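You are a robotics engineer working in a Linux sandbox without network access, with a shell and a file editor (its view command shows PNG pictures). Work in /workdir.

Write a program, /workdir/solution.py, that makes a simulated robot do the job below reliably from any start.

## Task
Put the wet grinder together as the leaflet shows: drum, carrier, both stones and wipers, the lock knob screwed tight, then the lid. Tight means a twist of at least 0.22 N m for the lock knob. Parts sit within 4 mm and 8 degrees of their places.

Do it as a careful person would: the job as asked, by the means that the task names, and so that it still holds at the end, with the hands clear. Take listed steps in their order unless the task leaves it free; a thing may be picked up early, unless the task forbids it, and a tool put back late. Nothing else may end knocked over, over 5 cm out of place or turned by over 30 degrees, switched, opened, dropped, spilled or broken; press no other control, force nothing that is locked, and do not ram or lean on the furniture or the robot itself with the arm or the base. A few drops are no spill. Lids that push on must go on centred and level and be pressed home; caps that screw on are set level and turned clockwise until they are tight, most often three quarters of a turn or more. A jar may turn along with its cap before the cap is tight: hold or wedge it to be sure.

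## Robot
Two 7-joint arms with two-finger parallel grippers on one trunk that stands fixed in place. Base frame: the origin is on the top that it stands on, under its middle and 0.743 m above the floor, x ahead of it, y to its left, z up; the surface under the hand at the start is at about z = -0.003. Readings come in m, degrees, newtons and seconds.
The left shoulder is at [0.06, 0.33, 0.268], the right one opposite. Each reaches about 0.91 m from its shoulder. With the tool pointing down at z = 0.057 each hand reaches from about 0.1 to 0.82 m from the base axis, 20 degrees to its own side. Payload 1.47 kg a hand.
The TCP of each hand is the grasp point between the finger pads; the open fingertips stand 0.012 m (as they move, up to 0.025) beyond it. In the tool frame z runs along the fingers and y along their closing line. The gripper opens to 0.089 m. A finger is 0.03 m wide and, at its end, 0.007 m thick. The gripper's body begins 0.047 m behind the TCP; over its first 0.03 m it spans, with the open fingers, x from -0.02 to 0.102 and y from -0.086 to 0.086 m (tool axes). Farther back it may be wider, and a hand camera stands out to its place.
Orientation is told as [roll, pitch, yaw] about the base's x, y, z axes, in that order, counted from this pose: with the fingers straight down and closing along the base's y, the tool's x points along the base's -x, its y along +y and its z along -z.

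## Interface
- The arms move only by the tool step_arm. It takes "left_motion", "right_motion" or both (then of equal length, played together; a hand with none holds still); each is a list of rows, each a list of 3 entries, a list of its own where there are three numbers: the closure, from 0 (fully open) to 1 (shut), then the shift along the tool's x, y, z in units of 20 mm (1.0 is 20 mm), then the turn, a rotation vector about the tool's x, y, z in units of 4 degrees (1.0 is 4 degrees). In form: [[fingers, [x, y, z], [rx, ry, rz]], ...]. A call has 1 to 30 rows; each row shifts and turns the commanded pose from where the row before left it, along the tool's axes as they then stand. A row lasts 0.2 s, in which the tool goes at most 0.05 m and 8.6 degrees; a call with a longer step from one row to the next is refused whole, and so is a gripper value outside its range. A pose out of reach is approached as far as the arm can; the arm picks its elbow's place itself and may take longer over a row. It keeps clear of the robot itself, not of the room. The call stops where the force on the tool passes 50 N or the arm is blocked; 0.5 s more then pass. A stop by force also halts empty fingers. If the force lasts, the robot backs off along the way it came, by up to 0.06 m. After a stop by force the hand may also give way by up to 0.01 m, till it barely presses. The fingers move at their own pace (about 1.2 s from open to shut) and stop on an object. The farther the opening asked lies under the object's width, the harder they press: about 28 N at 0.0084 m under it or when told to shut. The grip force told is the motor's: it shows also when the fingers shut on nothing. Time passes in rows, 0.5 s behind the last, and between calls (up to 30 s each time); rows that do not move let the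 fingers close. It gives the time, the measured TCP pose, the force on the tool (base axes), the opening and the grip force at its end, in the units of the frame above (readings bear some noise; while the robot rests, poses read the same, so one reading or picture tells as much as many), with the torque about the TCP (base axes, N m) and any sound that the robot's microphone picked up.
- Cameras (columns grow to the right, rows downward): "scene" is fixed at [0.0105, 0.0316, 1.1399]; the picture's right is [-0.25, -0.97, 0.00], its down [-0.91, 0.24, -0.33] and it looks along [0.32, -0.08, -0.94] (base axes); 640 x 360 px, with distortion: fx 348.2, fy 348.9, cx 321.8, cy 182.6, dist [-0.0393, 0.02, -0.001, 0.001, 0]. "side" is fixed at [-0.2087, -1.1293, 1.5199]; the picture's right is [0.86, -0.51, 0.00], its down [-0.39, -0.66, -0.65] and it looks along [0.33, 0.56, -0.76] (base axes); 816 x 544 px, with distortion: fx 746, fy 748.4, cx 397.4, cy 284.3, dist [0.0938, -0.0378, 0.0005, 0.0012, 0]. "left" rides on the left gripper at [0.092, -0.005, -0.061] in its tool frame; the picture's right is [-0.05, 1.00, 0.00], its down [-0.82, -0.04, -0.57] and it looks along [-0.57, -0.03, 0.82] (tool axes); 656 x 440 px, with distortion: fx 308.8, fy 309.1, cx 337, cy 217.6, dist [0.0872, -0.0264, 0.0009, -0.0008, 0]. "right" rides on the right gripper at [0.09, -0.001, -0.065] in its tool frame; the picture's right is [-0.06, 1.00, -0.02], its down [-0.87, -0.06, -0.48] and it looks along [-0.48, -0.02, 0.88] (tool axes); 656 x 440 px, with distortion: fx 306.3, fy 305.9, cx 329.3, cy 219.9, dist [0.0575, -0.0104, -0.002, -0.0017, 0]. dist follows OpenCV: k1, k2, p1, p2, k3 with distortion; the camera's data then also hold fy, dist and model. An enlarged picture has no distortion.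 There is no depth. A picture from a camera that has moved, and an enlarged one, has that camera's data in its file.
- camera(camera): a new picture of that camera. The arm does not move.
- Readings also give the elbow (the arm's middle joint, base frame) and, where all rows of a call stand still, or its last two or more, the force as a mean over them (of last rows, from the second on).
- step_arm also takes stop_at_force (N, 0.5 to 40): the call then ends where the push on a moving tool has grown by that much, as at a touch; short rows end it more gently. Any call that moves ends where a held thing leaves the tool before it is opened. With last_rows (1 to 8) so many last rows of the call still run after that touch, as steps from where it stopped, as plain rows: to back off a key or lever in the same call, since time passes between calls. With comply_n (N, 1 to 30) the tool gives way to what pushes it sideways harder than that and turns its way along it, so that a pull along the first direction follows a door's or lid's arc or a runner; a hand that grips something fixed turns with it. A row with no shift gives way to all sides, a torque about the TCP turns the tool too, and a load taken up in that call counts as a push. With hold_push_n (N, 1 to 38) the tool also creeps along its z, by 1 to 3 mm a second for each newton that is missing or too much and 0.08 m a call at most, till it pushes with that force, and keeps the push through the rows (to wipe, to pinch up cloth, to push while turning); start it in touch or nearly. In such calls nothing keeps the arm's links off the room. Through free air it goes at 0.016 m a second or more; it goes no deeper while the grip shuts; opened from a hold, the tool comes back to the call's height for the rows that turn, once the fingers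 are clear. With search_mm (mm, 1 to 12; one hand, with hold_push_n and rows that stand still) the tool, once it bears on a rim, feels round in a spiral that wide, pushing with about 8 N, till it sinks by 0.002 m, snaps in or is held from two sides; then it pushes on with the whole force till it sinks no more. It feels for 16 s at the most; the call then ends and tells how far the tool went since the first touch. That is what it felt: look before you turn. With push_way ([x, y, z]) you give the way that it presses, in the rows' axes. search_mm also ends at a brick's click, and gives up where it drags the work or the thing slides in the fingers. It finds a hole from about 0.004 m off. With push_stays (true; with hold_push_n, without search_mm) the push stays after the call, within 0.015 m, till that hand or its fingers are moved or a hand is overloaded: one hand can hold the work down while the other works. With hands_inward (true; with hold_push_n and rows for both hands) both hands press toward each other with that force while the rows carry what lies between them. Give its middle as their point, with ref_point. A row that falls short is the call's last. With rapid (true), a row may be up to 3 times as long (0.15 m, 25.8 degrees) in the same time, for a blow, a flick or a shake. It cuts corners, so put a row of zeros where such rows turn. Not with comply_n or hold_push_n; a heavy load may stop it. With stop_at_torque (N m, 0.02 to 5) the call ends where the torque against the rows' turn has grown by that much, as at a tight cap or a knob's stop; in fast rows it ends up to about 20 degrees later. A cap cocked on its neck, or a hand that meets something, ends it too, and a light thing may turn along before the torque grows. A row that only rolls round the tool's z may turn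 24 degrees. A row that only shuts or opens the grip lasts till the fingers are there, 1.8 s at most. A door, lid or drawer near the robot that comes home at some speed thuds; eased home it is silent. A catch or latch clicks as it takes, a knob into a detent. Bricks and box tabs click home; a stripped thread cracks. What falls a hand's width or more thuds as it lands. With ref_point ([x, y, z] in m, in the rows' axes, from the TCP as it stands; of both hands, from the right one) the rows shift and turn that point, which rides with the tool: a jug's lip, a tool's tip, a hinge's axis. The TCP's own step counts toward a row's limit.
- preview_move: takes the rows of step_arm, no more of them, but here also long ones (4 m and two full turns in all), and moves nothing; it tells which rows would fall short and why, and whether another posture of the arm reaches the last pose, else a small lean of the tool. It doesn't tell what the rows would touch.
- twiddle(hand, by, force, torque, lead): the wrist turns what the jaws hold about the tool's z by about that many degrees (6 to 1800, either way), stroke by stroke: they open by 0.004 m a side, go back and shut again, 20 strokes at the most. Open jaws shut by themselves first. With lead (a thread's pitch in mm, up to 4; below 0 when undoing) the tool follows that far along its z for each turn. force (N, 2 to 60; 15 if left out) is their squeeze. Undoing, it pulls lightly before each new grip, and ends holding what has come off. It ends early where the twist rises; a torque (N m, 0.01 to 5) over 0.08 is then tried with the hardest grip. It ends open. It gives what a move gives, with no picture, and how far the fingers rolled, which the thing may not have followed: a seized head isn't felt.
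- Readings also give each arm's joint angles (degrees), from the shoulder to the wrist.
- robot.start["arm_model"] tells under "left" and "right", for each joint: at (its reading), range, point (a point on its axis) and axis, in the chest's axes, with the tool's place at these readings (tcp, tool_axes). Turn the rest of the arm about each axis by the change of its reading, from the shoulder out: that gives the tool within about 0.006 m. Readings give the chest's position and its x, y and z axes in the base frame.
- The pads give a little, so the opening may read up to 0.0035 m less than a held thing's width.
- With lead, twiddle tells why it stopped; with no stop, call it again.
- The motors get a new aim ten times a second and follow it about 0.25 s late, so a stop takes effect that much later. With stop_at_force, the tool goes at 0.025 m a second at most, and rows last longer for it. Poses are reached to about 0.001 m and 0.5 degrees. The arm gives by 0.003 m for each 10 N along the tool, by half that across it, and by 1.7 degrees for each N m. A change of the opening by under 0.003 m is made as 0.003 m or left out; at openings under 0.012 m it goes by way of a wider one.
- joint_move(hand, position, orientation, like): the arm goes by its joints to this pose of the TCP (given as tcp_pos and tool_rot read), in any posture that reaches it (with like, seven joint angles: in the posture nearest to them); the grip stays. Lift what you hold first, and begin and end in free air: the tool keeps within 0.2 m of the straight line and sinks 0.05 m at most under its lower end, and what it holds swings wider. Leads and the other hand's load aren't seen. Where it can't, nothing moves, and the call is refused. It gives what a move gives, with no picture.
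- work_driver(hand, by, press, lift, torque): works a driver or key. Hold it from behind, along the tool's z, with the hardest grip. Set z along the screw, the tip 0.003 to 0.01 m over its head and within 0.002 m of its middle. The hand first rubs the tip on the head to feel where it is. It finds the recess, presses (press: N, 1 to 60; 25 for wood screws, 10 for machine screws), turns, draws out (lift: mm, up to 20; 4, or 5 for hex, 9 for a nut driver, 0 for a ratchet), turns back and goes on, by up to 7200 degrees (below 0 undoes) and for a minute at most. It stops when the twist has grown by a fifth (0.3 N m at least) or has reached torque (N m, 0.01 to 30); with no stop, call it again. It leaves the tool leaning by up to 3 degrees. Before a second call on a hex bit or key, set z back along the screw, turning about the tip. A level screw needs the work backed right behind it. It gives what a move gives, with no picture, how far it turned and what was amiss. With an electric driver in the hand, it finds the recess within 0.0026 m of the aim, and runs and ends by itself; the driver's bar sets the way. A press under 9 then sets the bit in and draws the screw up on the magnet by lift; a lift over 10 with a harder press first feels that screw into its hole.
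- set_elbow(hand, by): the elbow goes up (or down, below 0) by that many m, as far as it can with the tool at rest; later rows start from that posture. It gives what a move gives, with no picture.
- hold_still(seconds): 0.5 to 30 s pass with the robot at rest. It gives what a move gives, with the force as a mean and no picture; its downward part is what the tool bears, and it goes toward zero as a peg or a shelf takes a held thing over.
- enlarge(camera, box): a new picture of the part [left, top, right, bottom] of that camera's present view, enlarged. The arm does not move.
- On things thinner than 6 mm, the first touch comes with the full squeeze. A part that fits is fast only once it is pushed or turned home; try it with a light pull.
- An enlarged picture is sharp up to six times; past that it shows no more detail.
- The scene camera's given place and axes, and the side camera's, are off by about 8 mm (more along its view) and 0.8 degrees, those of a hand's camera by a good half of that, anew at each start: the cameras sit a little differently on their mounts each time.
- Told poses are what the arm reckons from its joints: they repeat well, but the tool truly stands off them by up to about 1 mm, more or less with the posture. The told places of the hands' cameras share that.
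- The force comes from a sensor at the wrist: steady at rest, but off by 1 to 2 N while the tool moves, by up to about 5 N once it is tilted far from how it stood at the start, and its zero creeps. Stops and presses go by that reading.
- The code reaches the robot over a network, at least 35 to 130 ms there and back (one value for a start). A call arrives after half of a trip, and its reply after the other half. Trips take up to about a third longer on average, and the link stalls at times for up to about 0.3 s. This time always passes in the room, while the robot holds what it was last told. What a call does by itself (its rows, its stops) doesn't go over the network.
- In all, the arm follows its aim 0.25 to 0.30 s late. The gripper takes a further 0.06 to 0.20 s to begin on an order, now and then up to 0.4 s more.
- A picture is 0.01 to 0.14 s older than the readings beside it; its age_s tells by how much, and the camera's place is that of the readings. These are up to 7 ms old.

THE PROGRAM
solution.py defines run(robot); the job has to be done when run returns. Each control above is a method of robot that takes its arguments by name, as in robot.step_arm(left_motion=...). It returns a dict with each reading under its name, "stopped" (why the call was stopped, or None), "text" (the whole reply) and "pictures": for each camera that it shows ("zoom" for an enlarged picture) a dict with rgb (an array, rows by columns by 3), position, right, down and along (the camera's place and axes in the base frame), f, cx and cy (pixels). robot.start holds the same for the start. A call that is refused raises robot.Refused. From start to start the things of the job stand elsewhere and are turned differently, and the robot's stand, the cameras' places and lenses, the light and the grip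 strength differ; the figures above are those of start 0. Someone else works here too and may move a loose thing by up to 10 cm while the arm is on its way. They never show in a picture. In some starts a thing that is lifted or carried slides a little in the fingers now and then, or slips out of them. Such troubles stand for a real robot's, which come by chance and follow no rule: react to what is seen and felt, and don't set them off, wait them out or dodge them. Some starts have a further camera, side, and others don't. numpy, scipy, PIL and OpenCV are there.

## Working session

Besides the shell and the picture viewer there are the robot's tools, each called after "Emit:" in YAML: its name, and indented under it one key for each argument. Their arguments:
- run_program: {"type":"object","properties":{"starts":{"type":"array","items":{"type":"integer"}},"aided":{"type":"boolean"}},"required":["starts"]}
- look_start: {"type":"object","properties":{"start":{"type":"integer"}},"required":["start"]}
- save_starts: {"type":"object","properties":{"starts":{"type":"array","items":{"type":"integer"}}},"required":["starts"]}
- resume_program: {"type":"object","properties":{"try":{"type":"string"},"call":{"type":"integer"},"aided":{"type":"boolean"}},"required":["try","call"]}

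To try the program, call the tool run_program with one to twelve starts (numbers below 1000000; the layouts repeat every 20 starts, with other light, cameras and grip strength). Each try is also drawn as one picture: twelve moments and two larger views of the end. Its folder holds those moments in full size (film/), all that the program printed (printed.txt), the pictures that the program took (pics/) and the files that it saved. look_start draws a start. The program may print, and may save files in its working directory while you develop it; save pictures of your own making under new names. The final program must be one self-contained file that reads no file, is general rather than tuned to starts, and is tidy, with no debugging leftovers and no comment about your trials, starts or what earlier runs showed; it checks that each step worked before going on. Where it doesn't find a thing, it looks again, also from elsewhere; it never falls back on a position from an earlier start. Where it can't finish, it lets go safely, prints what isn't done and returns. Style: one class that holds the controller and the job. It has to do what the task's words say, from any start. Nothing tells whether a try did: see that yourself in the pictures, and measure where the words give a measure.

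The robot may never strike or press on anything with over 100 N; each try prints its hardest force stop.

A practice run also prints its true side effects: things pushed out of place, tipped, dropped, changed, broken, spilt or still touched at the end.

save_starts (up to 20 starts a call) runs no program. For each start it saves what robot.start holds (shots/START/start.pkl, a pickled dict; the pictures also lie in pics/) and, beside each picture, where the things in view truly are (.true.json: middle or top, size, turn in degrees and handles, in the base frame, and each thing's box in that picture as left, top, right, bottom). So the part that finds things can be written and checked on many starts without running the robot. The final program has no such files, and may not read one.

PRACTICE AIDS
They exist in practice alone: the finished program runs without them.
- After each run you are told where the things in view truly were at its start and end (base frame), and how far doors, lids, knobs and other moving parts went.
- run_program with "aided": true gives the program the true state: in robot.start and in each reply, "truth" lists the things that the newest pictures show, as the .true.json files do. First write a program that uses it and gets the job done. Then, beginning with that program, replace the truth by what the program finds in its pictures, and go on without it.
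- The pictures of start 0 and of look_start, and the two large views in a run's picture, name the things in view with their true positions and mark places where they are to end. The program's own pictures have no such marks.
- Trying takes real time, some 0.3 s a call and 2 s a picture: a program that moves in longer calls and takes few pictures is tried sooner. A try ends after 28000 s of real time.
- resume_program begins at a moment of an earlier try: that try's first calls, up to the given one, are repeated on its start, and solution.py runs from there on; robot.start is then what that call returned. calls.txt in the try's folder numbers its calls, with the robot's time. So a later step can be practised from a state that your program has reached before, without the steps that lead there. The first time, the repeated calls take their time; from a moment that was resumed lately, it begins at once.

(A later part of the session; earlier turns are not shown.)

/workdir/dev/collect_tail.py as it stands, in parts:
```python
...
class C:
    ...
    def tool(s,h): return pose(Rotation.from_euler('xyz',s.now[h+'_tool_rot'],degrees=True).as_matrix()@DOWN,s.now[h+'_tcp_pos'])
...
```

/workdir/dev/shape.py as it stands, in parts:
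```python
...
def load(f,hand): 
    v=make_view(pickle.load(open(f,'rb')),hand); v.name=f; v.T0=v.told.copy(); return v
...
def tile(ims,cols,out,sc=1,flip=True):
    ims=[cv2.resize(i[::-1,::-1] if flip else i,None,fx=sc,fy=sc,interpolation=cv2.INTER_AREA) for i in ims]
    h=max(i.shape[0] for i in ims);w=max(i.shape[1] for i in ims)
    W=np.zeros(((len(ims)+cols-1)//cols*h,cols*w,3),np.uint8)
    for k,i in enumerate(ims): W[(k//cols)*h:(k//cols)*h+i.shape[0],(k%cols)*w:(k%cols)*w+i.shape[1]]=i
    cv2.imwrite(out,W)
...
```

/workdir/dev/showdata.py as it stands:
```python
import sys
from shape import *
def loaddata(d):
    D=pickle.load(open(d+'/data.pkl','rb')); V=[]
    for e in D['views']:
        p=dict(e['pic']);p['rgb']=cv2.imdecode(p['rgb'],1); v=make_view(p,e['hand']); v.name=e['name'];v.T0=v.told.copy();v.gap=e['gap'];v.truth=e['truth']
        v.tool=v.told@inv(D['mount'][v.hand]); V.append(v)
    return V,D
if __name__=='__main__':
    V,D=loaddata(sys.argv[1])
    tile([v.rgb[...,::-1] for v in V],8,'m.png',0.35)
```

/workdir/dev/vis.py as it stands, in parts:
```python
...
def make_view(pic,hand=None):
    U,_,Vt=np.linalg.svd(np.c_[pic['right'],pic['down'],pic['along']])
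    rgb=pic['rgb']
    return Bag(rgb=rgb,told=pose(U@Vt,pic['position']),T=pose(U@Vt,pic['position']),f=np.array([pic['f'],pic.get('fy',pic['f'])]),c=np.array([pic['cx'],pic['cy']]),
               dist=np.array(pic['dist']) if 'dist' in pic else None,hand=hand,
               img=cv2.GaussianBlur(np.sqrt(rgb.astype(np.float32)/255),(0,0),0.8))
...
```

View /workdir/start0/pics/000_side.png

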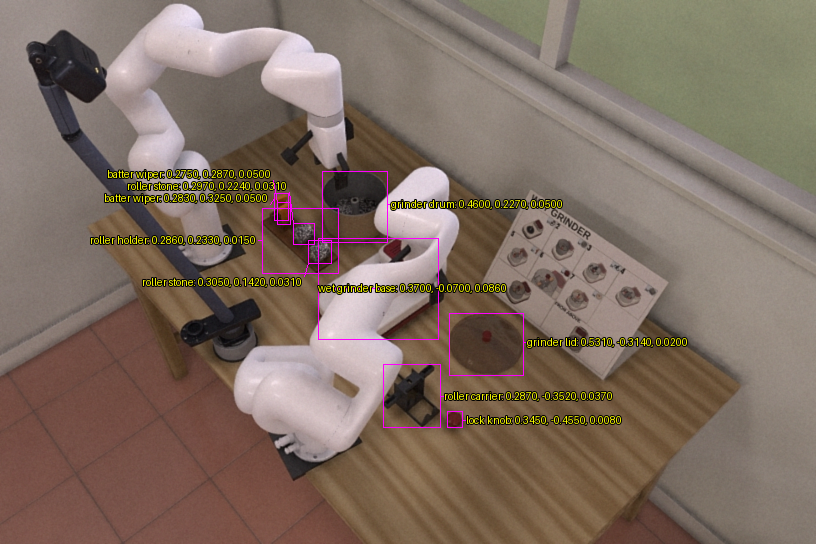

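```bash
cd /workdir/dev; python showdata.py ../runs/009_start43; python -c "
from showdata import *
V,D=loaddata('../runs/009_start43')
print([v.name for v in V])
for k,L in D['truth'].items():
  for t in L: print(t)
"; cat ../shots/0/pics/000_scene.true.json | head -c 1500
```

```text
['over0', 'finger0+1', 'finger0-1', 'over1', 'finger1+1', 'finger1-1', 'base0', 'base1', 'base2', 'base3', 'base4', 'grinder drum 0 0', 'grinder drum 0 1', 'roller stone 0 0', 'roller stone 0 1', 'roller stone 1 0', 'roller stone 1 1', 'batter wiper 0 0', 'batter wiper 0 1', 'batter wiper 1 0', 'batter wiper 1 1', 'over0', 'finger0+1', 'finger0-1', 'over1', 'finger1+1', 'finger1-1', 'base0', 'base1', 'base2', 'base3', 'base4', 'grinder lid 0 0', 'grinder lid 0 1', 'roller carrier 0 0', 'roller carrier 0 1', 'lock knob 0 0', 'lock knob 0 1']
{'name': 'wet grinder base', 'centre': [0.42, 0.089, 0.091], 'size': [0.213, 0.336, 0.192], 'yaw': -98.0, 'tilt': 0, 'foot_top_z': [-0.005, 0.187]}
{'name': 'grinder drum', 'centre': [0.532, 0.357, 0.052], 'size': [0.192, 0.192, 0.115], 'yaw': -111.0, 'tilt': 0, 'foot_top_z': [-0.005, 0.11]}
{'name': 'roller carrier', 'centre': [0.204, -0.152, 0.038], 'size': [0.158, 0.161, 0.087], 'yaw': -84.0, 'tilt': 0, 'foot_top_z': [-0.005, 0.082]}
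{'name': 'roller stone', 'centre': [0.341, 0.409, 0.032], 'size': [0.066, 0.05, 0.05], 'yaw': 169.0, 'tilt': 0, 'foot_top_z': [0.007, 0.057]}
{'name': 'roller stone', 'centre': [0.324, 0.323, 0.032], 'size': [0.066, 0.05, 0.05], 'yaw': 169.0, 'tilt': 0, 'foot_top_z': [0.007, 0.057]}
{'name': 'batter wiper', 'centre': [0.349, 0.514, 0.052], 'size': [0.014, 0.036, 0.09], 'yaw': 88.0, 'tilt': 0, 'foot_top_z': [0.007, 0.097]}
{'name': 'batter wiper', 'centre': [0.355, 0.479, 0.052], 'size': [0.014, 0.036, 0.09], 'yaw': 79.0, 'tilt': 0, 'foot_top_z': [0.007, 0.097]}
{'name': 'grinder lid', 'centre': [0.444, -0.285, 0.02], 'size': [0.195, 0.195, 0.05], 'yaw': -103.0, 'tilt': 0, 'foot_top_z': [-0.005, 0.045]}
{'name': 'lock knob', 'centre': [0.219, -0.295, 0.007], 'size': [0.037, 0.032, 0.024], 'yaw': -102.0, 'tilt': 0, 'foot_top_z': [-0.005, 0.019]}
{'name': 'roller holder', 'centre': [0.343, 0.421, 0.015], 'size': [0.269, 0.084, 0.04], 'yaw': -101.0, 'tilt': 0, 'foot_top_z': [-0.005, 0.035]}
{'name': 'wet grinder leaflet', 'centre': [0.668, -0.283, 0.132], 'size': [0.434, 0.199, 0.274], 'yaw': -99.0, 'tilt': 0, 'foot_top_z': [-0.005, 0.269]}
{"time_s": 0.0, "things": [{"name": "wet grinder base", "centre": [0.37, -0.07, 0.086], "size": [0.198, 0.312, 0.178], "yaw": -80.0, "tilt": 0, "foot_top_z": [-0.003, 0.175], "box": [286, 137, 365, 235]}, {"name": "grinder drum", "centre": [0.46, 0.227, 0.05], "size": [0.179, 0.179, 0.106], "yaw": -60.0, "tilt": 0, "foot_top_z": [-0.003, 0.103], "box": [197, 160, 259, 210]}, {"name": "roller carrier", "centre": [0.287, -0.352, 0.037], "size": [0.146, 0.149, 0.08], "yaw": -77.0, "tilt": 0, "foot_top_z": [-0.003, 0.077], "box": [388, 166, 434, 208]}, {"name": "roller stone", "centre": [0.297, 0.224, 0.031], "size": [0.061, 0.046, 0.046], "yaw":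 -173.0, "tilt": 3, "foot_top_z": [0.007, 0.056], "box": [232, 220, 250, 238]}, {"name": "roller stone", "centre": [0.305, 0.142, 0.031], "size": [0.061, 0.046, 0.046], "yaw": -168.0, "tilt": 0, "foot_top_z": [0.008, 0.054], "box": [256, 211, 274, 229]}, {"name": "batter wiper", "centre": [0.283, 0.325, 0.05], "size": [0.013, 0.033, 0.083], "yaw": 93.0, "tilt": 0, "foot_top_z": [0.008, 0.091], "box": [201, 232, 213, 245]}, {"name": "batter wiper", "centre": [0.275, 0.287, 0.05], "size": [0.013, 0.033, 0.083], "yaw": 102.0, "tilt": 0, "foot_top_z": [0.008, 0.091], "box": [213, 231, 224, 244]}, {"name": "grinder lid", "centre": [0.531, -0.314, 0.02], "size": [0.181, 0.181, 0.046], "yaw": -95.0, "tilt": 0, "foot_top_z": [-0.003, 0.043], "box": [353, 109, 403, 154]}, {"name": "lock knob", "centre": [0.345, -0.455, 0.008], "size": [0.034, 0.03
```

View /workdir/dev/m.png

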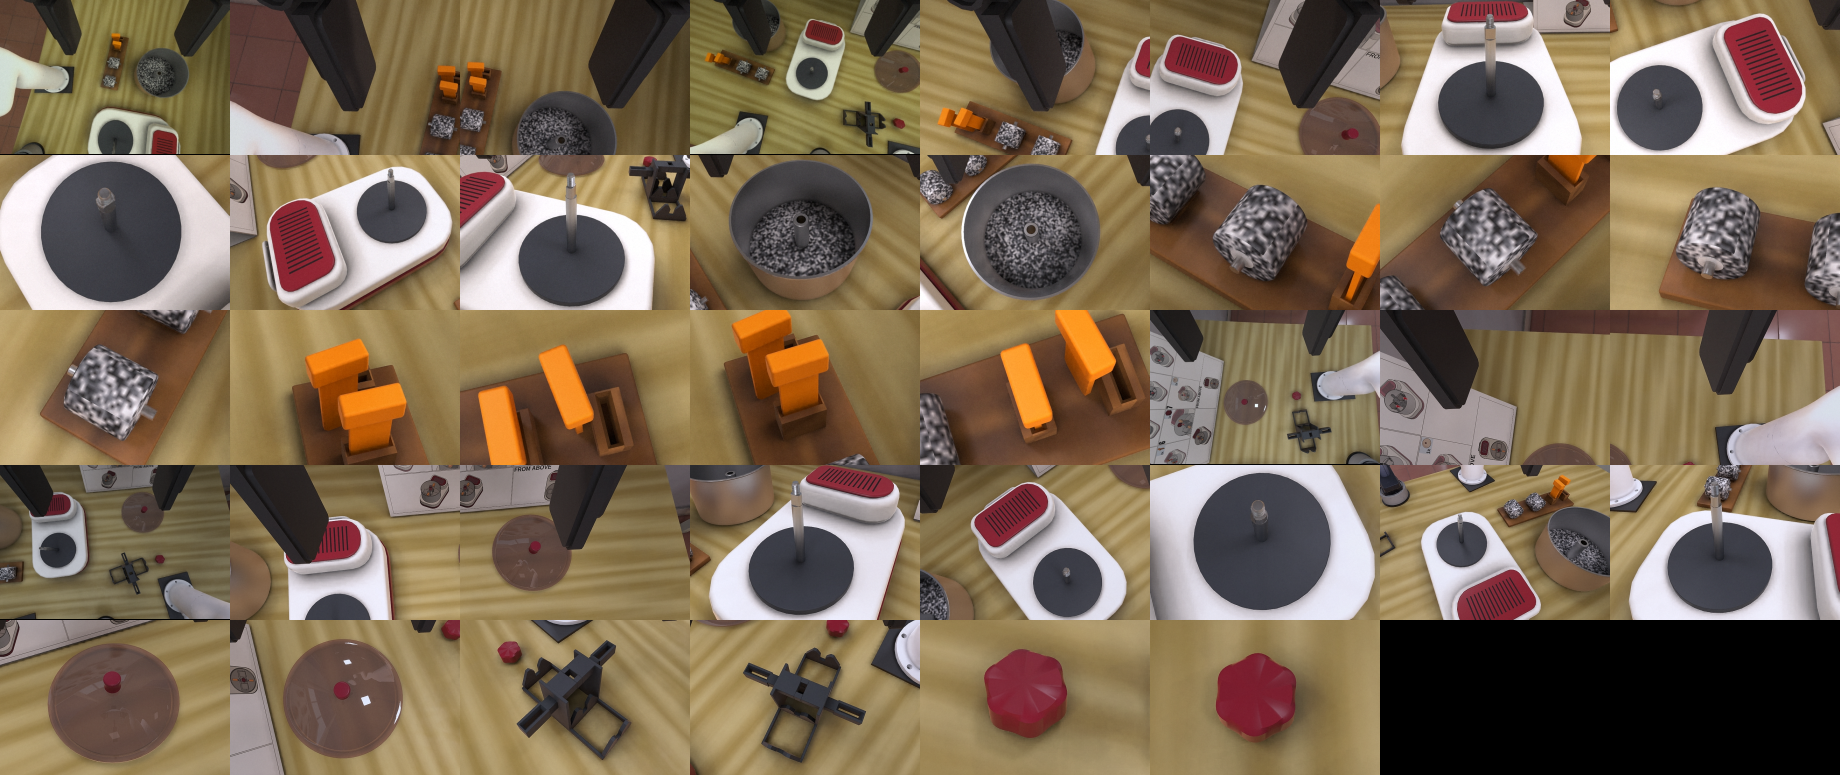

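```bash
cd /workdir/dev; python -c "
from showdata import *
V,D=loaddata('../runs/009_start43')
I=[7,9,28,32,33,36]
for i in I: print(V[i].name,V[i].f,V[i].c,V[i].rgb.shape)
tile([V[i].rgb[...,::-1] for i in I],3,'m.png',1)
"; ls ../runs/004_start0 | head -80
```

```text
base1 [825.9 825.9] [504.5 239.4] (444, 656, 3)
base3 [654.2 654.2] [192.2 408.7] (444, 656, 3)
base1 [666.3 666.3] [234.9 190.8] (444, 656, 3)
grinder lid 0 0 [584.9 584.9] [329.8 305.7] (444, 656, 3)
grinder lid 0 1 [545.4 545.4] [331.8 284.6] (444, 656, 3)
lock knob 0 0 [1876.4 1876.4] [332.5 399.7] (444, 656, 3)
calls.txt
f0.pkl
f0.png
f0_pose.pkl
f1.pkl
f1.png
f1_pose.pkl
f2.pkl
f2.png
f2_pose.pkl
f3.pkl
f3.png
f3_pose.pkl
f4.pkl
f4.png
f4_pose.pkl
f5.pkl
f5.png
f5_pose.pkl
film
film.png
fz.pkl
fz.png
g0.pkl
g0.png
g0_pose.pkl
g1.pkl
g1.png
g1_pose.pkl
k0.pkl
k0.png
k1.pkl
k1.png
k2.pkl
k2.png
kz0.pkl
kz0.png
kz1.pkl
kz1.png
kz2.pkl
kz2.png
l0.pkl
l0.png
l1.pkl
l1.png
l2.pkl
l2.png
lz0.pkl
lz0.png
lz1.pkl
lz1.png
lz2.pkl
lz2.png
lzz0.pkl
lzz0.png
lzz1.pkl
lzz1.png
lzz2.pkl
lzz2.png
pics
printed.txt
solution.py
```

View /workdir/dev/m.png

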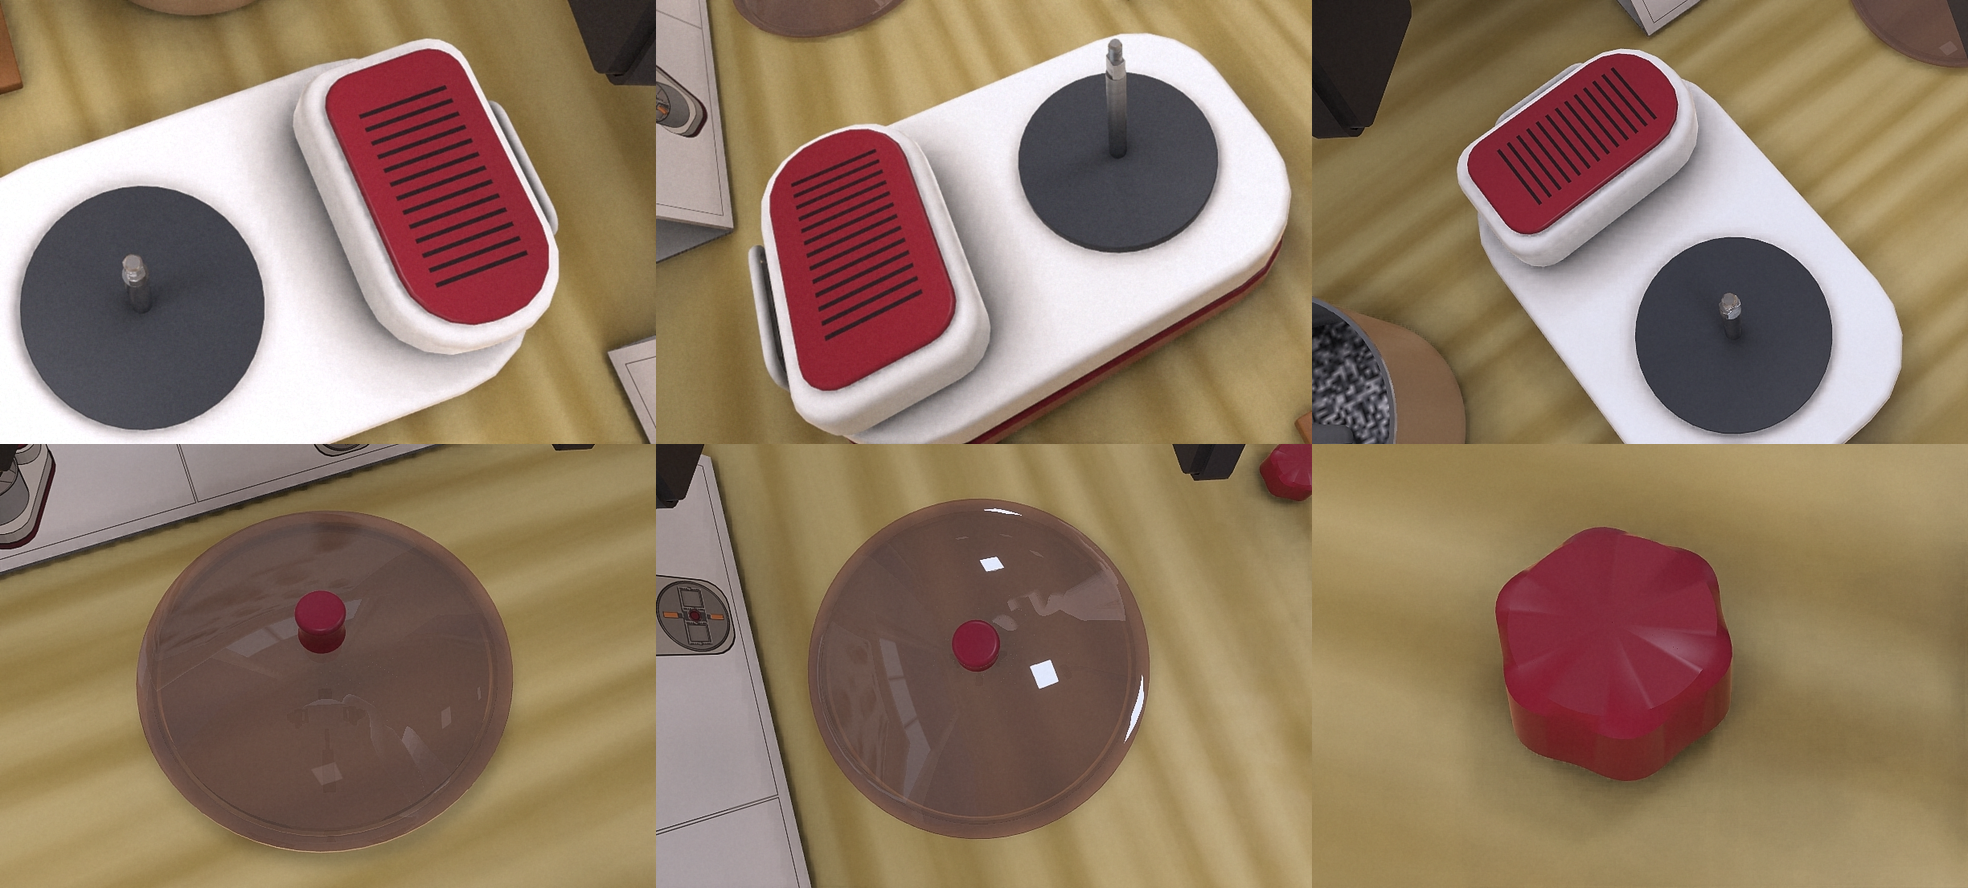

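```bash
cd /workdir/dev; cat > core.py <<'EOF'
"""Assembles a table-top wet grinder: drum, carrier, stones, wipers, lock knob and lid.

Every part is found in the hand cameras by fitting the edges of its shape to the picture.
Shapes are given in mm at nominal size; the size of the actual set is measured on the base.
"""
from types import SimpleNamespace as Bag

import cv2
import numpy as np
from scipy.spatial import ConvexHull
from scipy.spatial.transform import Rotation

# ---------------------------------------------------------------- poses

DOWN = np.diag([-1.0, 1.0, -1.0])
UP = np.array([0.0, 0.0, 1.0])


def rot(degrees):
    return Rotation.from_rotvec(degrees, degrees=True).as_matrix()


def rotvec(R):
    return Rotation.from_matrix(R[:3, :3]).as_rotvec(degrees=True)


def pose(R=np.eye(3), p=(0, 0, 0)):
    T = np.eye(4)
    T[:3, :3], T[:3, 3] = R, p
    return T


def shift(x=0.0, y=0.0, z=0.0):
    return pose(p=(x, y, z))


def turn(x=0.0, y=0.0, z=0.0):
    return pose(rot([x, y, z]))


def nudge(step):
    """The pose for a shift in mm and a turn in degrees."""
    return pose(rot(step[3:6]), np.asarray(step[:3]) / 1000)


def sized(scale):
    return np.diag([scale, scale, scale, 1.0])


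def inv(T):
    return np.linalg.inv(T)


def apply(T, points):
    return np.asarray(points) @ T[:3, :3].T + T[:3, 3]


def norm(v):
    return np.linalg.norm(v, axis=-1)


def heading(v):
    return np.degrees(np.arctan2(v[1], v[0]))


def angle(a, b):
    return np.degrees(np.arctan2(norm(np.cross(a, b)), a @ b))


def wrap(degrees, period=360.0):
    return (degrees + period / 2) % period - period / 2


# ---------------------------------------------------------------- shapes

def box(x0, x1, y0, y1, z0, z1):
    return np.array([[x, y, z] for x in (x0, x1) for y in (y0, y1) for z in (z0, z1)], float)


def lathe(profile, sides=48):
    a = np.arange(sides) * 2 * np.pi / sides
    return np.vstack([np.c_[r * np.cos(a), r * np.sin(a), np.full(sides, z)] for r, z in profile])


def slab(half_x, half_y, corner, levels, steps=4):
    """A rectangle with round corners at each (inset, z) of levels."""
    a = (np.arange(4)[:, None] + np.linspace(0, 1, steps + 1)).ravel() * np.pi / 2
    middles = np.repeat([[1, 1], [-1, 1], [-1, -1], [1, -1]], steps + 1, 0) * [half_x - corner, half_y - corner]
    return np.vstack([np.c_[middles + (corner - inset) * np.c_[np.cos(a), np.sin(a)], np.full(len(a), z)]
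                      for inset, z in levels])


def make_model(solids, loops=(), step=2.0):
    """Edge samples of convex solids, and of closed lines that lie on faces looking up."""
    corners = np.vstack([*solids, *loops])
    planes, edges, first = [], [], 0
    for k, solid in enumerate(solids):
        hull = ConvexHull(solid)
        faces = hull.equations
        planes.append(np.unique(np.round(faces, 5), axis=0))
        for f, (triangle, neighbours) in enumerate(zip(hull.simplices + first, hull.neighbors)):
            for c, g in enumerate(neighbours):
                if g > f and faces[f, :3] @ faces[g, :3] < 0.9999:
                    edges.append((triangle[c - 1], triangle[c - 2], k, *faces[f, :3], *faces[g, :3]))
        first += len(solid)
    for loop in loops:
        edges += [(first + c, first + (c + 1) % len(loop), -1, *UP, *UP) for c in range(len(loop))]
        first += len(loop)
    edges = np.array(edges)
    i, j, owner = edges[:, :3].astype(int).T
    length = norm(corners[j] - corners[i])
    count = np.maximum(1, np.round(length / step)).astype(int)
    e = np.repeat(np.arange(len(edges)), count)
    t = np.concatenate([(np.arange(n) + 0.5) / n for n in count])[:, None]
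    points = corners[i[e]] * (1 - t) + corners[j[e]] * t
    keep = np.ones(len(e), bool)
    for k, faces in enumerate(planes):
        keep &= ((points @ faces[:, :3].T + faces[:, 3]).max(1) > 0.05) | (owner[e] == k) | (owner[e] < 0)
    e, n1, n2 = e[keep], edges[e[keep], 3:6], edges[e[keep], 6:9]
    return Bag(points=points[keep] / 1000, along=(corners[j[e]] - corners[i[e]]) / length[e, None], n1=n1, n2=n2,
               drawn=owner[e] < 0, sharp=(n1 * n2).sum(1) < 0.8, weight=np.minimum(1, length[e] / count[e] / step),
               planes=[faces * [1, 1, 1, 0.001] for faces in planes], solids=[s / 1000 for s in solids],
               corners=corners / 1000, ij=(i[e], j[e], t[keep]))


def hidden(model, eye, points):
    """Which sight lines from the eye to the points pass through the model."""
    ray = points - eye
    end = 1 - 0.0004 / norm(ray)
    hit = np.zeros(len(points), bool)
    for faces in model.planes:
        rate = ray @ faces[:, :3].T
        t = -(faces[:, :3] @ eye + faces[:, 3] + 0.00005) / np.where(np.abs(rate) < 1e-12, 1e-12, rate)
        enter, leave = np.where(rate < 0, t, 0).max(1), np.where(rate >= 0, t, 1e9).min(1)
        hit |= (enter < leave) & (enter < end)
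    return hit


# ---------------------------------------------------------------- pictures

def camera_pose(picture):
    U, _, Vt = np.linalg.svd(np.c_[picture["right"], picture["down"], picture["along"]])
    return pose(U @ Vt, picture["position"])


def make_view(picture):
    return Bag(rgb=picture["rgb"], told=camera_pose(picture), f=picture["f"],
               centre=np.array([picture["cx"], picture["cy"]]) - 0.5, screens=[],
               image=cv2.GaussianBlur(np.sqrt(picture["rgb"].astype(np.float32) / 255), (0, 0), 0.8))


def project(view, points):
    """Pixels of points that are given in the camera's frame."""
    return points[..., :2] / np.maximum(points[..., 2:], 1e-3) * view.f + view.centre


def inside(view, pixels, margin=3):
    return ((pixels > margin) & (pixels < np.array(view.rgb.shape[1::-1]) - 1 - margin)).all(-1)


def sample(image, pixels):
    pixels = pixels.astype(np.float32)
    return cv2.remap(image, pixels[..., 0], pixels[..., 1], cv2.INTER_LINEAR, borderMode=cv2.BORDER_REPLICATE)


def outline(view, model, M):
    """The edge samples of a model (M: model to camera) that a view shows, their pixels and pixel normals."""
    eye = inv(M)[:3, 3]
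    front1, front2 = (((eye - model.points) * n).sum(1) > 0 for n in (model.n1, model.n2))
    k = np.flatnonzero((front1 != front2) | (front1 & model.drawn))
    k = k[inside(view, project(view, apply(M, model.points[k])))]
    k = k[~hidden(model, eye, model.points[k])]
    for screen, to_screen in view.screens:
        k = k[~hidden(screen, to_screen[:3, 3], apply(to_screen @ M, model.points[k]))]
    pixels = project(view, apply(M, model.points[k]))
    tangent = project(view, apply(M, model.points[k] + model.along[k] * 1e-4)) - pixels
    return k, pixels, tangent[:, ::-1] * [1, -1] / np.maximum(norm(tangent), 1e-9)[:, None]


def edge_offsets(image, pixels, normals, reach):
    """How far along each normal the likeliest edge lies, and how strong it is."""
    steps = np.arange(-np.ceil(reach) - 2, np.ceil(reach) + 3)
    line = pixels[:, None] + steps[:, None] * normals[:, None]
    profile = sum(sample(image, line + a * normals[:, None, ::-1] * [1, -1]) for a in range(-2, 3)) / 5
    slope = norm(profile[:, 2:] - profile[:, :-2]) / 2
    before, here, after = slope[:, :-2], slope[:, 1:-1], slope[:, 2:]
    peaks = (here >= before) & (here > after) & (here > 0.004)
    score = peaks * np.sqrt(here) * np.exp(-1.1 * (steps[2:-2] / reach) ** 2)
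    best = np.arange(len(pixels)), score.argmax(1)
    bend = np.minimum(before[best] - 2 * here[best] + after[best], -1e-9)
    return steps[2:-2][best[1]] + 0.5 * (before[best] - after[best]) / bend, here[best] * peaks[best]


def fit(sights, place, spread, reaches):
    """Fits models to the edges in views.

    sights lists (view, model); place(x) gives each one's model-to-camera matrix; spread is how far each
    entry of x is expected to stray from zero; reaches tells, round by round, how many mm away edges are
    sought. Returns x and, for each sight, the share of its outline that lies on an edge.
    """
    x, prior = np.zeros(len(spread)), np.diag(1 / np.asarray(spread, float) ** 2)
    shares = np.zeros(len(sights))
    for reach in reaches:
        Ms = np.array(place(x))
        dMs = np.array([np.array(place(x + 1e-3 * e)) - Ms for e in np.eye(len(x))]) * 1e3
        rows = [np.zeros((0, len(x) + 2))]
        for n, ((view, model), M) in enumerate(zip(sights, Ms)):
            k, pixels, normals = outline(view, model, M)
            if len(k) < 5:
                continue
            points = np.c_[model.points[k], np.ones(len(k))]
            seen = points @ M[:3].T
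            window = max(1.5, reach / 1000 * view.f / seen[:, 2].mean())
            offset, strength = edge_offsets(view.image, pixels, normals, window)
            lever = np.c_[normals, -(normals * seen[:, :2]).sum(1) / seen[:, 2]] * view.f / seen[:, 2:]
            jacobian = np.einsum("ka,jab,kb->kj", lever, dMs[:, n, :3], points, optimize=True)
            weight = 0.2 * np.minimum(1, strength / 0.02) * model.weight[k]
            rows.append(np.c_[jacobian * 3 / window, offset * 3 / window, weight])
            shares[n] = np.average((strength > 0.006) & (np.abs(offset) < 0.7 * window), weights=model.weight[k])
        rows = np.vstack(rows)
        A, b, step = rows[:, :-2], rows[:, -2], np.zeros(len(x))
        for harshness in (0.3, 0.3, 1, 1, 1):
            weighted = A.T * rows[:, -1] / (1 + harshness * (b - A @ step) ** 2)
            step = np.linalg.solve(weighted @ A + prior, weighted @ b - prior @ x)
        x = x + step
    return x, shares
EOF
cat > dv.py <<'EOF'
# dev helpers on top of core
import pickle,sys,glob,inspect
from core import *
import scipy.sparse as sp
np.set_printoptions(suppress=True,linewidth=160,precision=2)
def pars(fn): return {k:float(p.default) for k,p in inspect.signature(fn).parameters.items()}
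def loaddata(d,want=None):
    D=pickle.load(open(d+'/data.pkl','rb')); V=[]
    for e in D['views']:
        if want and not e['name'].startswith(want): continue
        p=dict(e['pic']);p['rgb']=cv2.imdecode(p['rgb'],1); v=make_view(p); v.hand=e['hand'];v.name=e['name'];v.gap=e['gap'];v.truth=e['truth'];v.pic=p
        v.mount=D['mount'][v.hand]; v.tool=v.told@inv(v.mount); V.append(v)
    return V,D
def draw(v,items):
    im=(255*(v.rgb/255.)**0.7).astype(np.uint8)[...,::-1].copy()
    for m,M in items:
        k,uv,n=outline(v,m,M)
        for p in uv: cv2.circle(im,(int(p[0]*16),int(p[1]*16)),10,(0,255,0),-1,cv2.LINE_AA,4)
    return im
def tile(ims,cols,out='m.png',sc=1,flip=True):
    ims=[cv2.resize(i[::-1,::-1] if flip else i,None,fx=sc,fy=sc,interpolation=cv2.INTER_AREA) for i in ims]
    h=max(i.shape[0] for i in ims);w=max(i.shape[1] for i in ims)
    W=np.zeros(((len(ims)+cols-1)//cols*h,cols*w,3),np.uint8)
    for k,i in enumerate(ims): W[(k//cols)*h:(k//cols)*h+i.shape[0],(k%cols)*w:(k%cols)*w+i.shape[1]]=i
    cv2.imwrite(out,W)
def var(sig): return Bag(x=np.zeros(len(sig)),sig=np.array(sig,float))
def shapevar(fn,fixed=(),step=2.0,**kw):
    p={**pars(fn),**kw}; v=var([1e-4 if k in fixed else 3 for k in p]); v.keys=list(p);v.p0=np.array(list(p.values()));v.fn=fn;v.step=step; v.sig0=v.sig.copy(); return v
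def par(sv): return dict(zip(sv.keys,sv.p0+sv.x))
def jfit(sights,reaches,free=True):
    """sights: Bag(view,shape,vars,M(*xs))"""
    shapes={id(s.shape):s.shape for s in sights}; allv={id(v):v for s in sights for v in s.vars}; allv.update(shapes)
    N=0
    for v in allv.values(): v.at=N;N+=len(v.x)
    for reach in reaches:
        for sv in shapes.values():
            sv.m=make_model(*sv.fn(**par(sv)),step=sv.step); i,j,t=sv.m.ij; sv.dP=[]
            for key in sv.keys:
                q=par(sv);q[key]+=0.01; so,lo=sv.fn(**q); V=np.vstack([*so,*lo])/1000
                sv.dP.append((V[i]*(1-t)+V[j]*t-sv.m.points)/0.01)
        blocks=[]
        for s in sights:
            xs=[v.x for v in s.vars]; M=s.M(*xs); s.now=M; m=s.shape.m
            k,uv,n=outline(s.view,m,M)
            if len(k)<5: s.res=-1; continue
            P=np.c_[m.points[k],np.ones(len(k))]; Q=P@M[:3].T; win=max(1.5,reach/1000*s.view.f/Q[:,2].mean())
            off,st=edge_offsets(s.view.image,uv,n,win)
            lever=np.c_[n,-(n*Q[:,:2]).sum(1)/Q[:,2]]*s.view.f/Q[:,2:]
            J=[];idx=[]
            for a,v in enumerate(s.vars):
                for b in range(len(v.x)):
                    y=list(xs);y[a]=xs[a]+1e-3*np.eye(len(v.x))[b]
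                    J.append(((P@(s.M(*y)-M)[:3].T)*lever).sum(1)*1e3);idx.append(v.at+b)
            for b,d in enumerate(s.shape.dP): J.append(((d[k]@M[:3,:3].T)*lever).sum(1)*free);idx.append(s.shape.at+b)
            blocks.append((np.array(J).T*3/win,off*3/win,0.2*np.minimum(1,st/0.02)*m.weight[k],np.array(idx)))
            s.res=np.median(np.abs(off[st>0]))*Q[:,2].mean()/s.view.f*1000 if (st>0).any() else -1
        pr=np.concatenate([1/v.sig**2 for v in allv.values()]); x0=np.concatenate([v.x for v in allv.values()]); dx=np.zeros(N)
        for sv in shapes.values(): x0[sv.at:sv.at+len(sv.x)]=0
        for hh in (.3,.3,1,1,1):
            H=np.diag(pr);g=-pr*x0
            for A,b,w,idx in blocks:
                W=A.T*w/(1+hh*(b-A@dx[idx])**2); H[np.ix_(idx,idx)]+=W@A; g[idx]+=W@b
            dx=np.linalg.solve(H,g)
        for v in allv.values(): v.x=v.x+dx[v.at:v.at+len(v.x)]
    for s in sights: s.now=s.M(*[v.x for v in s.vars])
    for sv in shapes.values():
        sv.m=make_model(*sv.fn(**par(sv)),step=sv.step)
        if free: print(sv.fn.__name__,', '.join('%s=%.2f'%kv for kv in par(sv).items()))
RUNS=sorted(glob.glob('../runs/009_start*'))+sorted(glob.glob('../runs/008_start*'))
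EOF
cat > j1.py <<'EOF'
from dv import *
def base(dr=62.4,dz=71.9,dt=6.75,sr=5.5,sz=153.7,fw=3.62,fx=5.4,fe=4.2,fz=165.7,tr=3.65,tz=178,tc=1.1,px=69,py=37,pc=151,pr=28,pz=104,pt=3,pi=1):
    fl=np.array([[g*x,y*h,z] for g in(1,-1) for h in (1,-1) for x,y in ((fe,fw),(fx,fw*.4)) for z in (sz,fz)])
    return [lathe([(dr,dz-dt),(dr,dz)],32),lathe([(sr,dz),(sr,sz)],16),fl,lathe([(tr,fz),(tr,tz-tc),(tr-tc,tz)],16),slab(px,py,pr,[(0,pz-pt),(0,pz-pi),(pi,pz)])+[0,pc,0]],[]
def plate(w,y0,y1,z0,z1,r):
    a=np.linspace(0,np.pi/2,4)
    o=[(w-r+r*np.cos(u),z1-r+r*np.sin(u)) for u in a]+[(w,z0)]
    return np.array([[g*x,y,z] for x,z in o for g in (1,-1) for y in (y0,y1)])
def fingers(y0=44.4,pw=14.6,pz=11,pr=2,y1=46.4,w=15.8,z1=12.1,r=3.3,y2=51.7,rw=8.3,rz_=3,y3=56.4,z0=-27):
    S=[plate(pw,y0,y1,z0,pz,pr),plate(w,y1,y2,z0,z1,r),plate(rw,y2,y3,z0,rz_,2)]
    return S+[s*[1,-1,1] for s in S],[]
if __name__=='__main__':
    sb=shapevar(base,fixed={'tz','pt','pi'},step=1.5); sf=shapevar(fingers,fixed={'z0'},step=1.0)
    SB=[];SF=[];info=[]
    for d in RUNS:
        V,D=loaddata(d,('base','shaf','fing')); t=D['truth']['wet grinder base'][0]; s=t['size'][1]/0.312
        T0=pose(rot([0,0,t['yaw']]),np.r_[(np.array(t['centre'])+rot([0,0,t['yaw']])@[0,-0.0562*s,0])[:2],t['foot_top_z'][0]])
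        o=var([3,3,0.4,1,0.001]); he={h:var([5,5,6,.5,.5,.5]) for h in('left','right')}
        info.append((d,o,he,T0,s))
        for v in V:
            v.rgb=v.rgb
            if v.name[0]=='f': SF.append(Bag(view=v,shape=sf,vars=[he[v.hand]],M=lambda h,v=v:inv(v.mount@nudge(h))))
            else: SB.append(Bag(view=v,shape=sb,vars=[he[v.hand],o,var([.3]*3+[.04]*3)],M=lambda h,o,dv,v=v,T0=T0,s=s:inv(v.tool@nudge(dv)@v.mount@nudge(h))@T0@nudge([*o[:3],0,0,o[3]])@sized(s*(1+o[4]))))
    jfit([s for s in SB if s.view.name[0]=='b'],[12,8,6,4,3,2],False)
    jfit(SB,[3,2,1.5,1,1,.7,.5])
    he0=[{h:he[h].x.copy() for h in he} for d,o,he,T0,s in info]
    jfit(SB+SF,[2,1.5,1,.7,.5,.4,.4])
    for (d,o,he,T0,s),h0 in zip(info,he0): print(d[-2:],o.x[:4],'%.4f'%o.x[4],*[(he[h].x,he[h].x-h0[h]) for h in he])
    print('res',np.median([s.res for s in SB]),np.median([s.res for s in SF]),'dev',np.std([s.vars[2].x for s in SB],0))
    pickle.dump({d:({h:he[h].x for h in he},T0@nudge([*o.x[:3],0,0,o.x[3]]),s*(1+o.x[4])) for d,o,he,T0,s in info},open('cal.pkl','wb'))
    tile([draw(s.view,[(s.shape.m,s.now)]) for s in SB[0:4]+SF[:2]],3)
EOF
time python j1.py | sed 's/array//g; s/  */ /g'
```

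```text
base dr=62.73, dz=71.20, dt=6.55, sr=5.54, sz=153.72, fw=3.63, fx=5.30, fe=3.97, fz=165.65, tr=3.68, tz=178.00, tc=1.10, px=68.86, py=37.71, pc=152.54, pr=32.86, pz=109.26, pt=3.00, pi=1.00
base dr=62.76, dz=71.26, dt=6.82, sr=5.56, sz=153.53, fw=3.65, fx=5.34, fe=3.94, fz=165.53, tr=3.68, tz=178.00, tc=1.31, px=68.41, py=36.72, pc=153.47, pr=32.25, pz=109.63, pt=3.00, pi=1.00
fingers y0=44.59, pw=15.47, pz=11.73, pr=2.36, y1=46.40, w=15.32, z1=12.82, r=3.68, y2=51.49, rw=7.33, rz_=2.34, y3=58.37, z0=-27.00
40 [ 1.09 -0.46 0.12 0.47] -0.0016 (([-3.01, -0.6 , -3.02, -0.34, -0.11, 0.1 ]), ([-0.42, -0.43, 0.13, -0.06, 0.09, -0.03])) (([-5.3 , 5.86, -0.81, 0.12, 0.12, 0.08]), ([ 0.03, -0.42, 0.69, -0.06, 0.04, -0.03]))
41 [ 0.38 -0.09 0.4 0.11] 0.0010 (([ 1.33, -4.55, 3.63, -0.2 , -0.24, 0.22]), ([ 0.53, -0.88, -0.25, -0.14, -0.08, 0.07])) (([-1.2 , 1.79, 2.3 , -0.91, -0.2 , 0.08]), ([ 0.09, -1.02, -0.39, -0.14, 0.02, -0.09]))
43 [ 0.1 -0.98 0.12 0.22] 0.0015 (([-2.67, 1.23, 2.3 , -0.1 , -0.24, 0.12]), ([ 0.95, -0.43, -1.07, -0.1 , -0.14, 0.15])) (([-3.31, 2.09, 3.59, 0.18, -0.01, -0.04]), ([ 0.42, -1.32, -0.39, -0.2 , -0.05, 0.1 ]))
44 [ 0.18 -1.74 0.36 0.5 ] 0.0006 (([-0.2 , -2.62, -3.47, -0.41, 0.58, -0.17]), ([-0.31, -1. , -0.44, -0.14, 0.06, -0.05])) (([-9.47, -1.13, -5.62, -0.02, -0.29, -0.1 ]), ([-0.07, -0.41, 0. , -0.05, 0.01, -0.09]))
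45 [-0.58 -0.62 0.35 0.1 ] 0.0008 (([ 0.13, 0.57, 5.89, -0.12, 0.63, -0.35]), ([-0.35, -0.12, -0.8 , -0.08, 0. , 0.1 ])) (([-0.51, 0.1 , -0.18, 0.09, 0.04, -0.01]), ([ 0.11, 0.41, -0.89, -0.02, -0.02, 0.05]))
46 [ 1.08 -0.93 0.31 0.05] 0.0002 (([ 0.16, -1.98, 0.61, -0.01, -0.25, -0.09]), ([-0.04, 0.07, -0.31, -0.05, 0.03, -0.02])) (([ 3.09, 1.21, 9.71, 0.23, -0.04, -0.35]), ([-0.06, -0.37, -0.65, -0.1 , 0.04, -0.12]))
49 [-0. -0.81 -0.33 -0.03] -0.0001 (([ 2.73, 1.45, -6.3 , -0.47, 0.03, 0.34]), ([ 0.04, -0.44, -0.68, -0.1 , -0.02, -0.05])) (([-0.13, 2.59, 2.05, 0.31, -0.19, 0.21]), ([ 0.09, -1.05, -0.42, -0.16, -0.02, -0.01]))
51 [ 0.26 -0.99 0.37 0.12] -0.0001 (([-1.47, -5.46, 13.33, 0.07, 0.11, 0.25]), ([-0.36, -0.92, 0.16, -0.12, 0.04, 0.03])) (([ 4.37, 1.29, -5.16, -0.31, 0.13, -0.14]), ([-0.22, -1.04, 0.05, -0.13, 0.04, -0.1 ]))
52 [-0.65 -0.58 0.37 -0.29] 0.0004 (([-4.69, -3.54, -1.95, 0.52, 0.01, 0.04]), ([-0.54, -0.61, -0.41, -0.12, 0.09, -0.1 ])) (([ 0.08, 0.54, 0.79, 0.15, 0.08, -0.36]), ([-0.08, -0.27, -0.21, -0.07, 0.03, -0.03]))
59 [ 0.11 -0.38 -0.23 -0.45] -0.0002 (([-3.5 , 0.05, 7.16, -0.08, -0. , 0.2 ]), ([-0.23, -0.85, -0.14, -0.13, 0.07, -0.05])) (([ 5.03, 2.98, -0.47, -0.01, -0.15, -0.19]), ([ 0.63, -1.02, -0.56, -0.16, -0.04, -0.02]))
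27 [ 1. -0.65 0.44 0.51] 0.0000 (([-1.17, -1.14, -6.82, 0.12, -0.34, -0.14]), ([ 0.03, -0.58, -0.41, -0.09, 0.02, 0.02])) (([-0.59, 0.13, 1.04, -0.37, 0.4 , -0.34]), ([ 0.23, -0.69, -0.16, -0.11, -0.04, 0.03]))
32 [-0.47 -0.78 0.2 -0.27] 0.0012 (([-2.53, -2.74, -6.45, 0.04, 0.28, -0.2 ]), ([-0.15, -0.87, -1.03, -0.15, 0.05, -0.03])) (([ 2.13, 1.58, -3.79, 0.1 , 0.12, 0.45]), ([ 0.62, -0.58, -0.56, -0.09, -0.11, 0.12]))
res 0.09658087322320957 0.02443321072827833 dev [0.25 0.28 0.22 0.03 0.03 0.01]
real	0m14.830s
user	0m18.598s
sys	0m0.947s
```

View /workdir/dev/m.png

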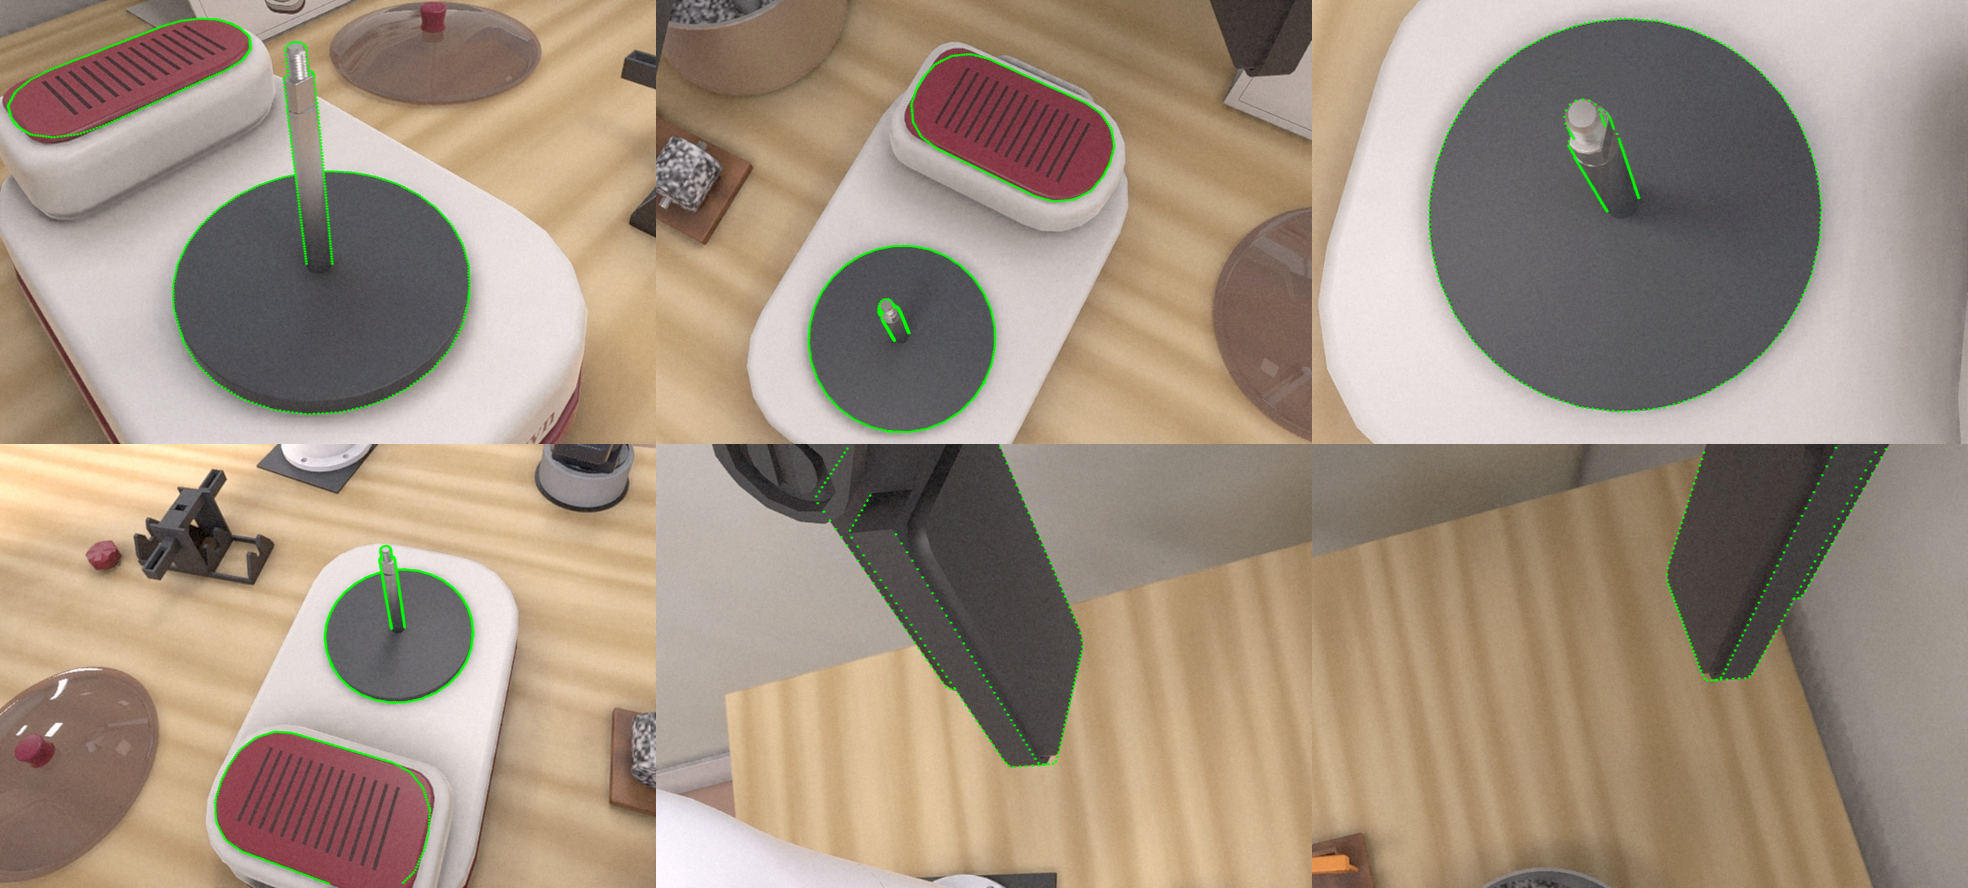

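```bash
cd /workdir/dev; python - <<'EOF'
import re
s=open('core.py').read()
old=s[s.index('def slab('):s.index('def make_model')]
new='''def slab(half_x, half_y, radii, levels, steps=4):
    """A rectangle with round corners at each (inset, z) of levels."""
    a = (np.arange(4)[:, None] + np.linspace(0, 1, steps + 1)).ravel() * np.pi / 2
    radius = np.repeat(np.broadcast_to(radii, 4), steps + 1)[:, None]
    middles = np.repeat([[1, 1], [-1, 1], [-1, -1], [1, -1]], steps + 1, 0) * ([half_x, half_y] - radius)
    return np.vstack([np.c_[middles + (radius - inset) * np.c_[np.cos(a), np.sin(a)], np.full(len(a), z)]
                      for inset, z in levels])


'''
open('core.py','w').write(s.replace(old,new))
s=open('j1.py').read()
s=s.replace("px=69,py=37,pc=151,pr=28,pz=104,pt=3,pi=1","px=70,py=37,pc=153,pr0=33,pr1=22,pr2=22,pr3=33,pz=109,pt=3,pi=1,pxc=0").replace("slab(px,py,pr,","slab(px,py,[pr0,pr1,pr2,pr3],").replace("+[0,pc,0]","+[pxc,pc,0]").replace("{'tz','pt','pi'}","{'tz'}")
s=s.replace("dr=62.4,dz=71.9","dr=62.73,dz=71.2").replace("-0.0562","-0.0569")
s=s.replace("y3=56.4,z0=-27):","y3=56.4,z0=-22,pw2=14.6,w2=15.8):").replace("S=[plate(pw,y0,y1,z0,pz,pr),plate(w,y1,y2,z0,z1,r),plate(rw,y2,y3,z0,rz_,2)]","S=[plate((pw+pw2)/2,y0,y1,z0,pz,pr)+[(pw-pw2)/2,0,0],plate((w+w2)/2,y1,y2,z0,z1,r)+[(w-w2)/2,0,0],plate(rw,y2,y3,z0,rz_,2)]")
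s=s.replace("[2,1.5,1,.7,.5,.4,.4]","[2,1.5,1,1,.7,.7,.5,.5,.4,.4,.4,.4]").replace("[3,2,1.5,1,1,.7,.5]","[3,3,2,2,1.5,1,1,.7,.5]")
s=s.replace("    for (d,o,he,T0,s),h0 in zip(info,he0): print(d[-2:],o.x[:4],'%.4f'%o.x[4],*[(he[h].x,he[h].x-h0[h]) for h in he])","    dd=[he[h].x-h0[h] for (d,o,he,T0,s),h0 in zip(info,he0) for h in he]; print(np.mean(dd,0),np.std(dd,0)); print(np.mean([i[1].x for i in info],0),np.std([i[1].x for i in info],0)); print(np.mean([i[2][h].x for i in info for h in he],0),np.std([i[2][h].x for i in info for h in he],0))")
s=s.replace("tile([draw(s.view,[(s.shape.m,s.now)]) for s in SB[0:4]+SF[:2]],3)","tile([draw(s.view,[(s.shape.m,s.now)]) for s in [SB[1],SB[3]]]+[cv2.resize(draw(s.view,[(s.shape.m,s.now)])[:222,160:488],None,fx=2,fy=2) for s in SF[:1]],3)")
open('j1.py','w').write(s)
EOF
time python j1.py | sed 's/array//g; s/  */ /g'
```

```text
base dr=62.81, dz=71.29, dt=7.04, sr=5.57, sz=153.42, fw=3.64, fx=5.34, fe=3.98, fz=165.49, tr=3.68, tz=178.00, tc=1.40, px=68.18, py=36.69, pc=153.63, pr0=32.56, pr1=17.66, pr2=17.77, pr3=32.81, pz=110.47, pt=3.87, pi=1.84, pxc=0.00
base dr=62.80, dz=71.31, dt=7.01, sr=5.57, sz=153.48, fw=3.65, fx=5.35, fe=3.95, fz=165.50, tr=3.68, tz=178.00, tc=1.35, px=68.16, py=36.69, pc=153.60, pr0=32.57, pr1=17.67, pr2=17.76, pr3=32.82, pz=110.44, pt=3.83, pi=1.78, pxc=0.01
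fingers y0=44.36, pw=14.75, pz=11.11, pr=2.69, y1=46.32, w=16.01, z1=12.39, r=3.83, y2=51.29, rw=7.70, rz_=2.11, y3=58.40, z0=-22.00, pw2=14.53, w2=15.80
[ 0.13 0.1 0.03 0.01 -0.01 -0. ] [0.32 0.35 0.4 0.03 0.04 0.06]
[ 0.2 0.02 0.23 -0.08 0. ] [0.59 0.39 0.24 0.31 0. ]
[-0.85 -0.35 -0.02 -0.13 0.02 -0.01] [3.18 2.5 5.07 0.29 0.25 0.22]
res 0.08732241985532738 0.024885305154060997 dev [0.25 0.28 0.23 0.03 0.02 0.02]
real	0m20.240s
user	0m25.738s
sys	0m0.932s
```

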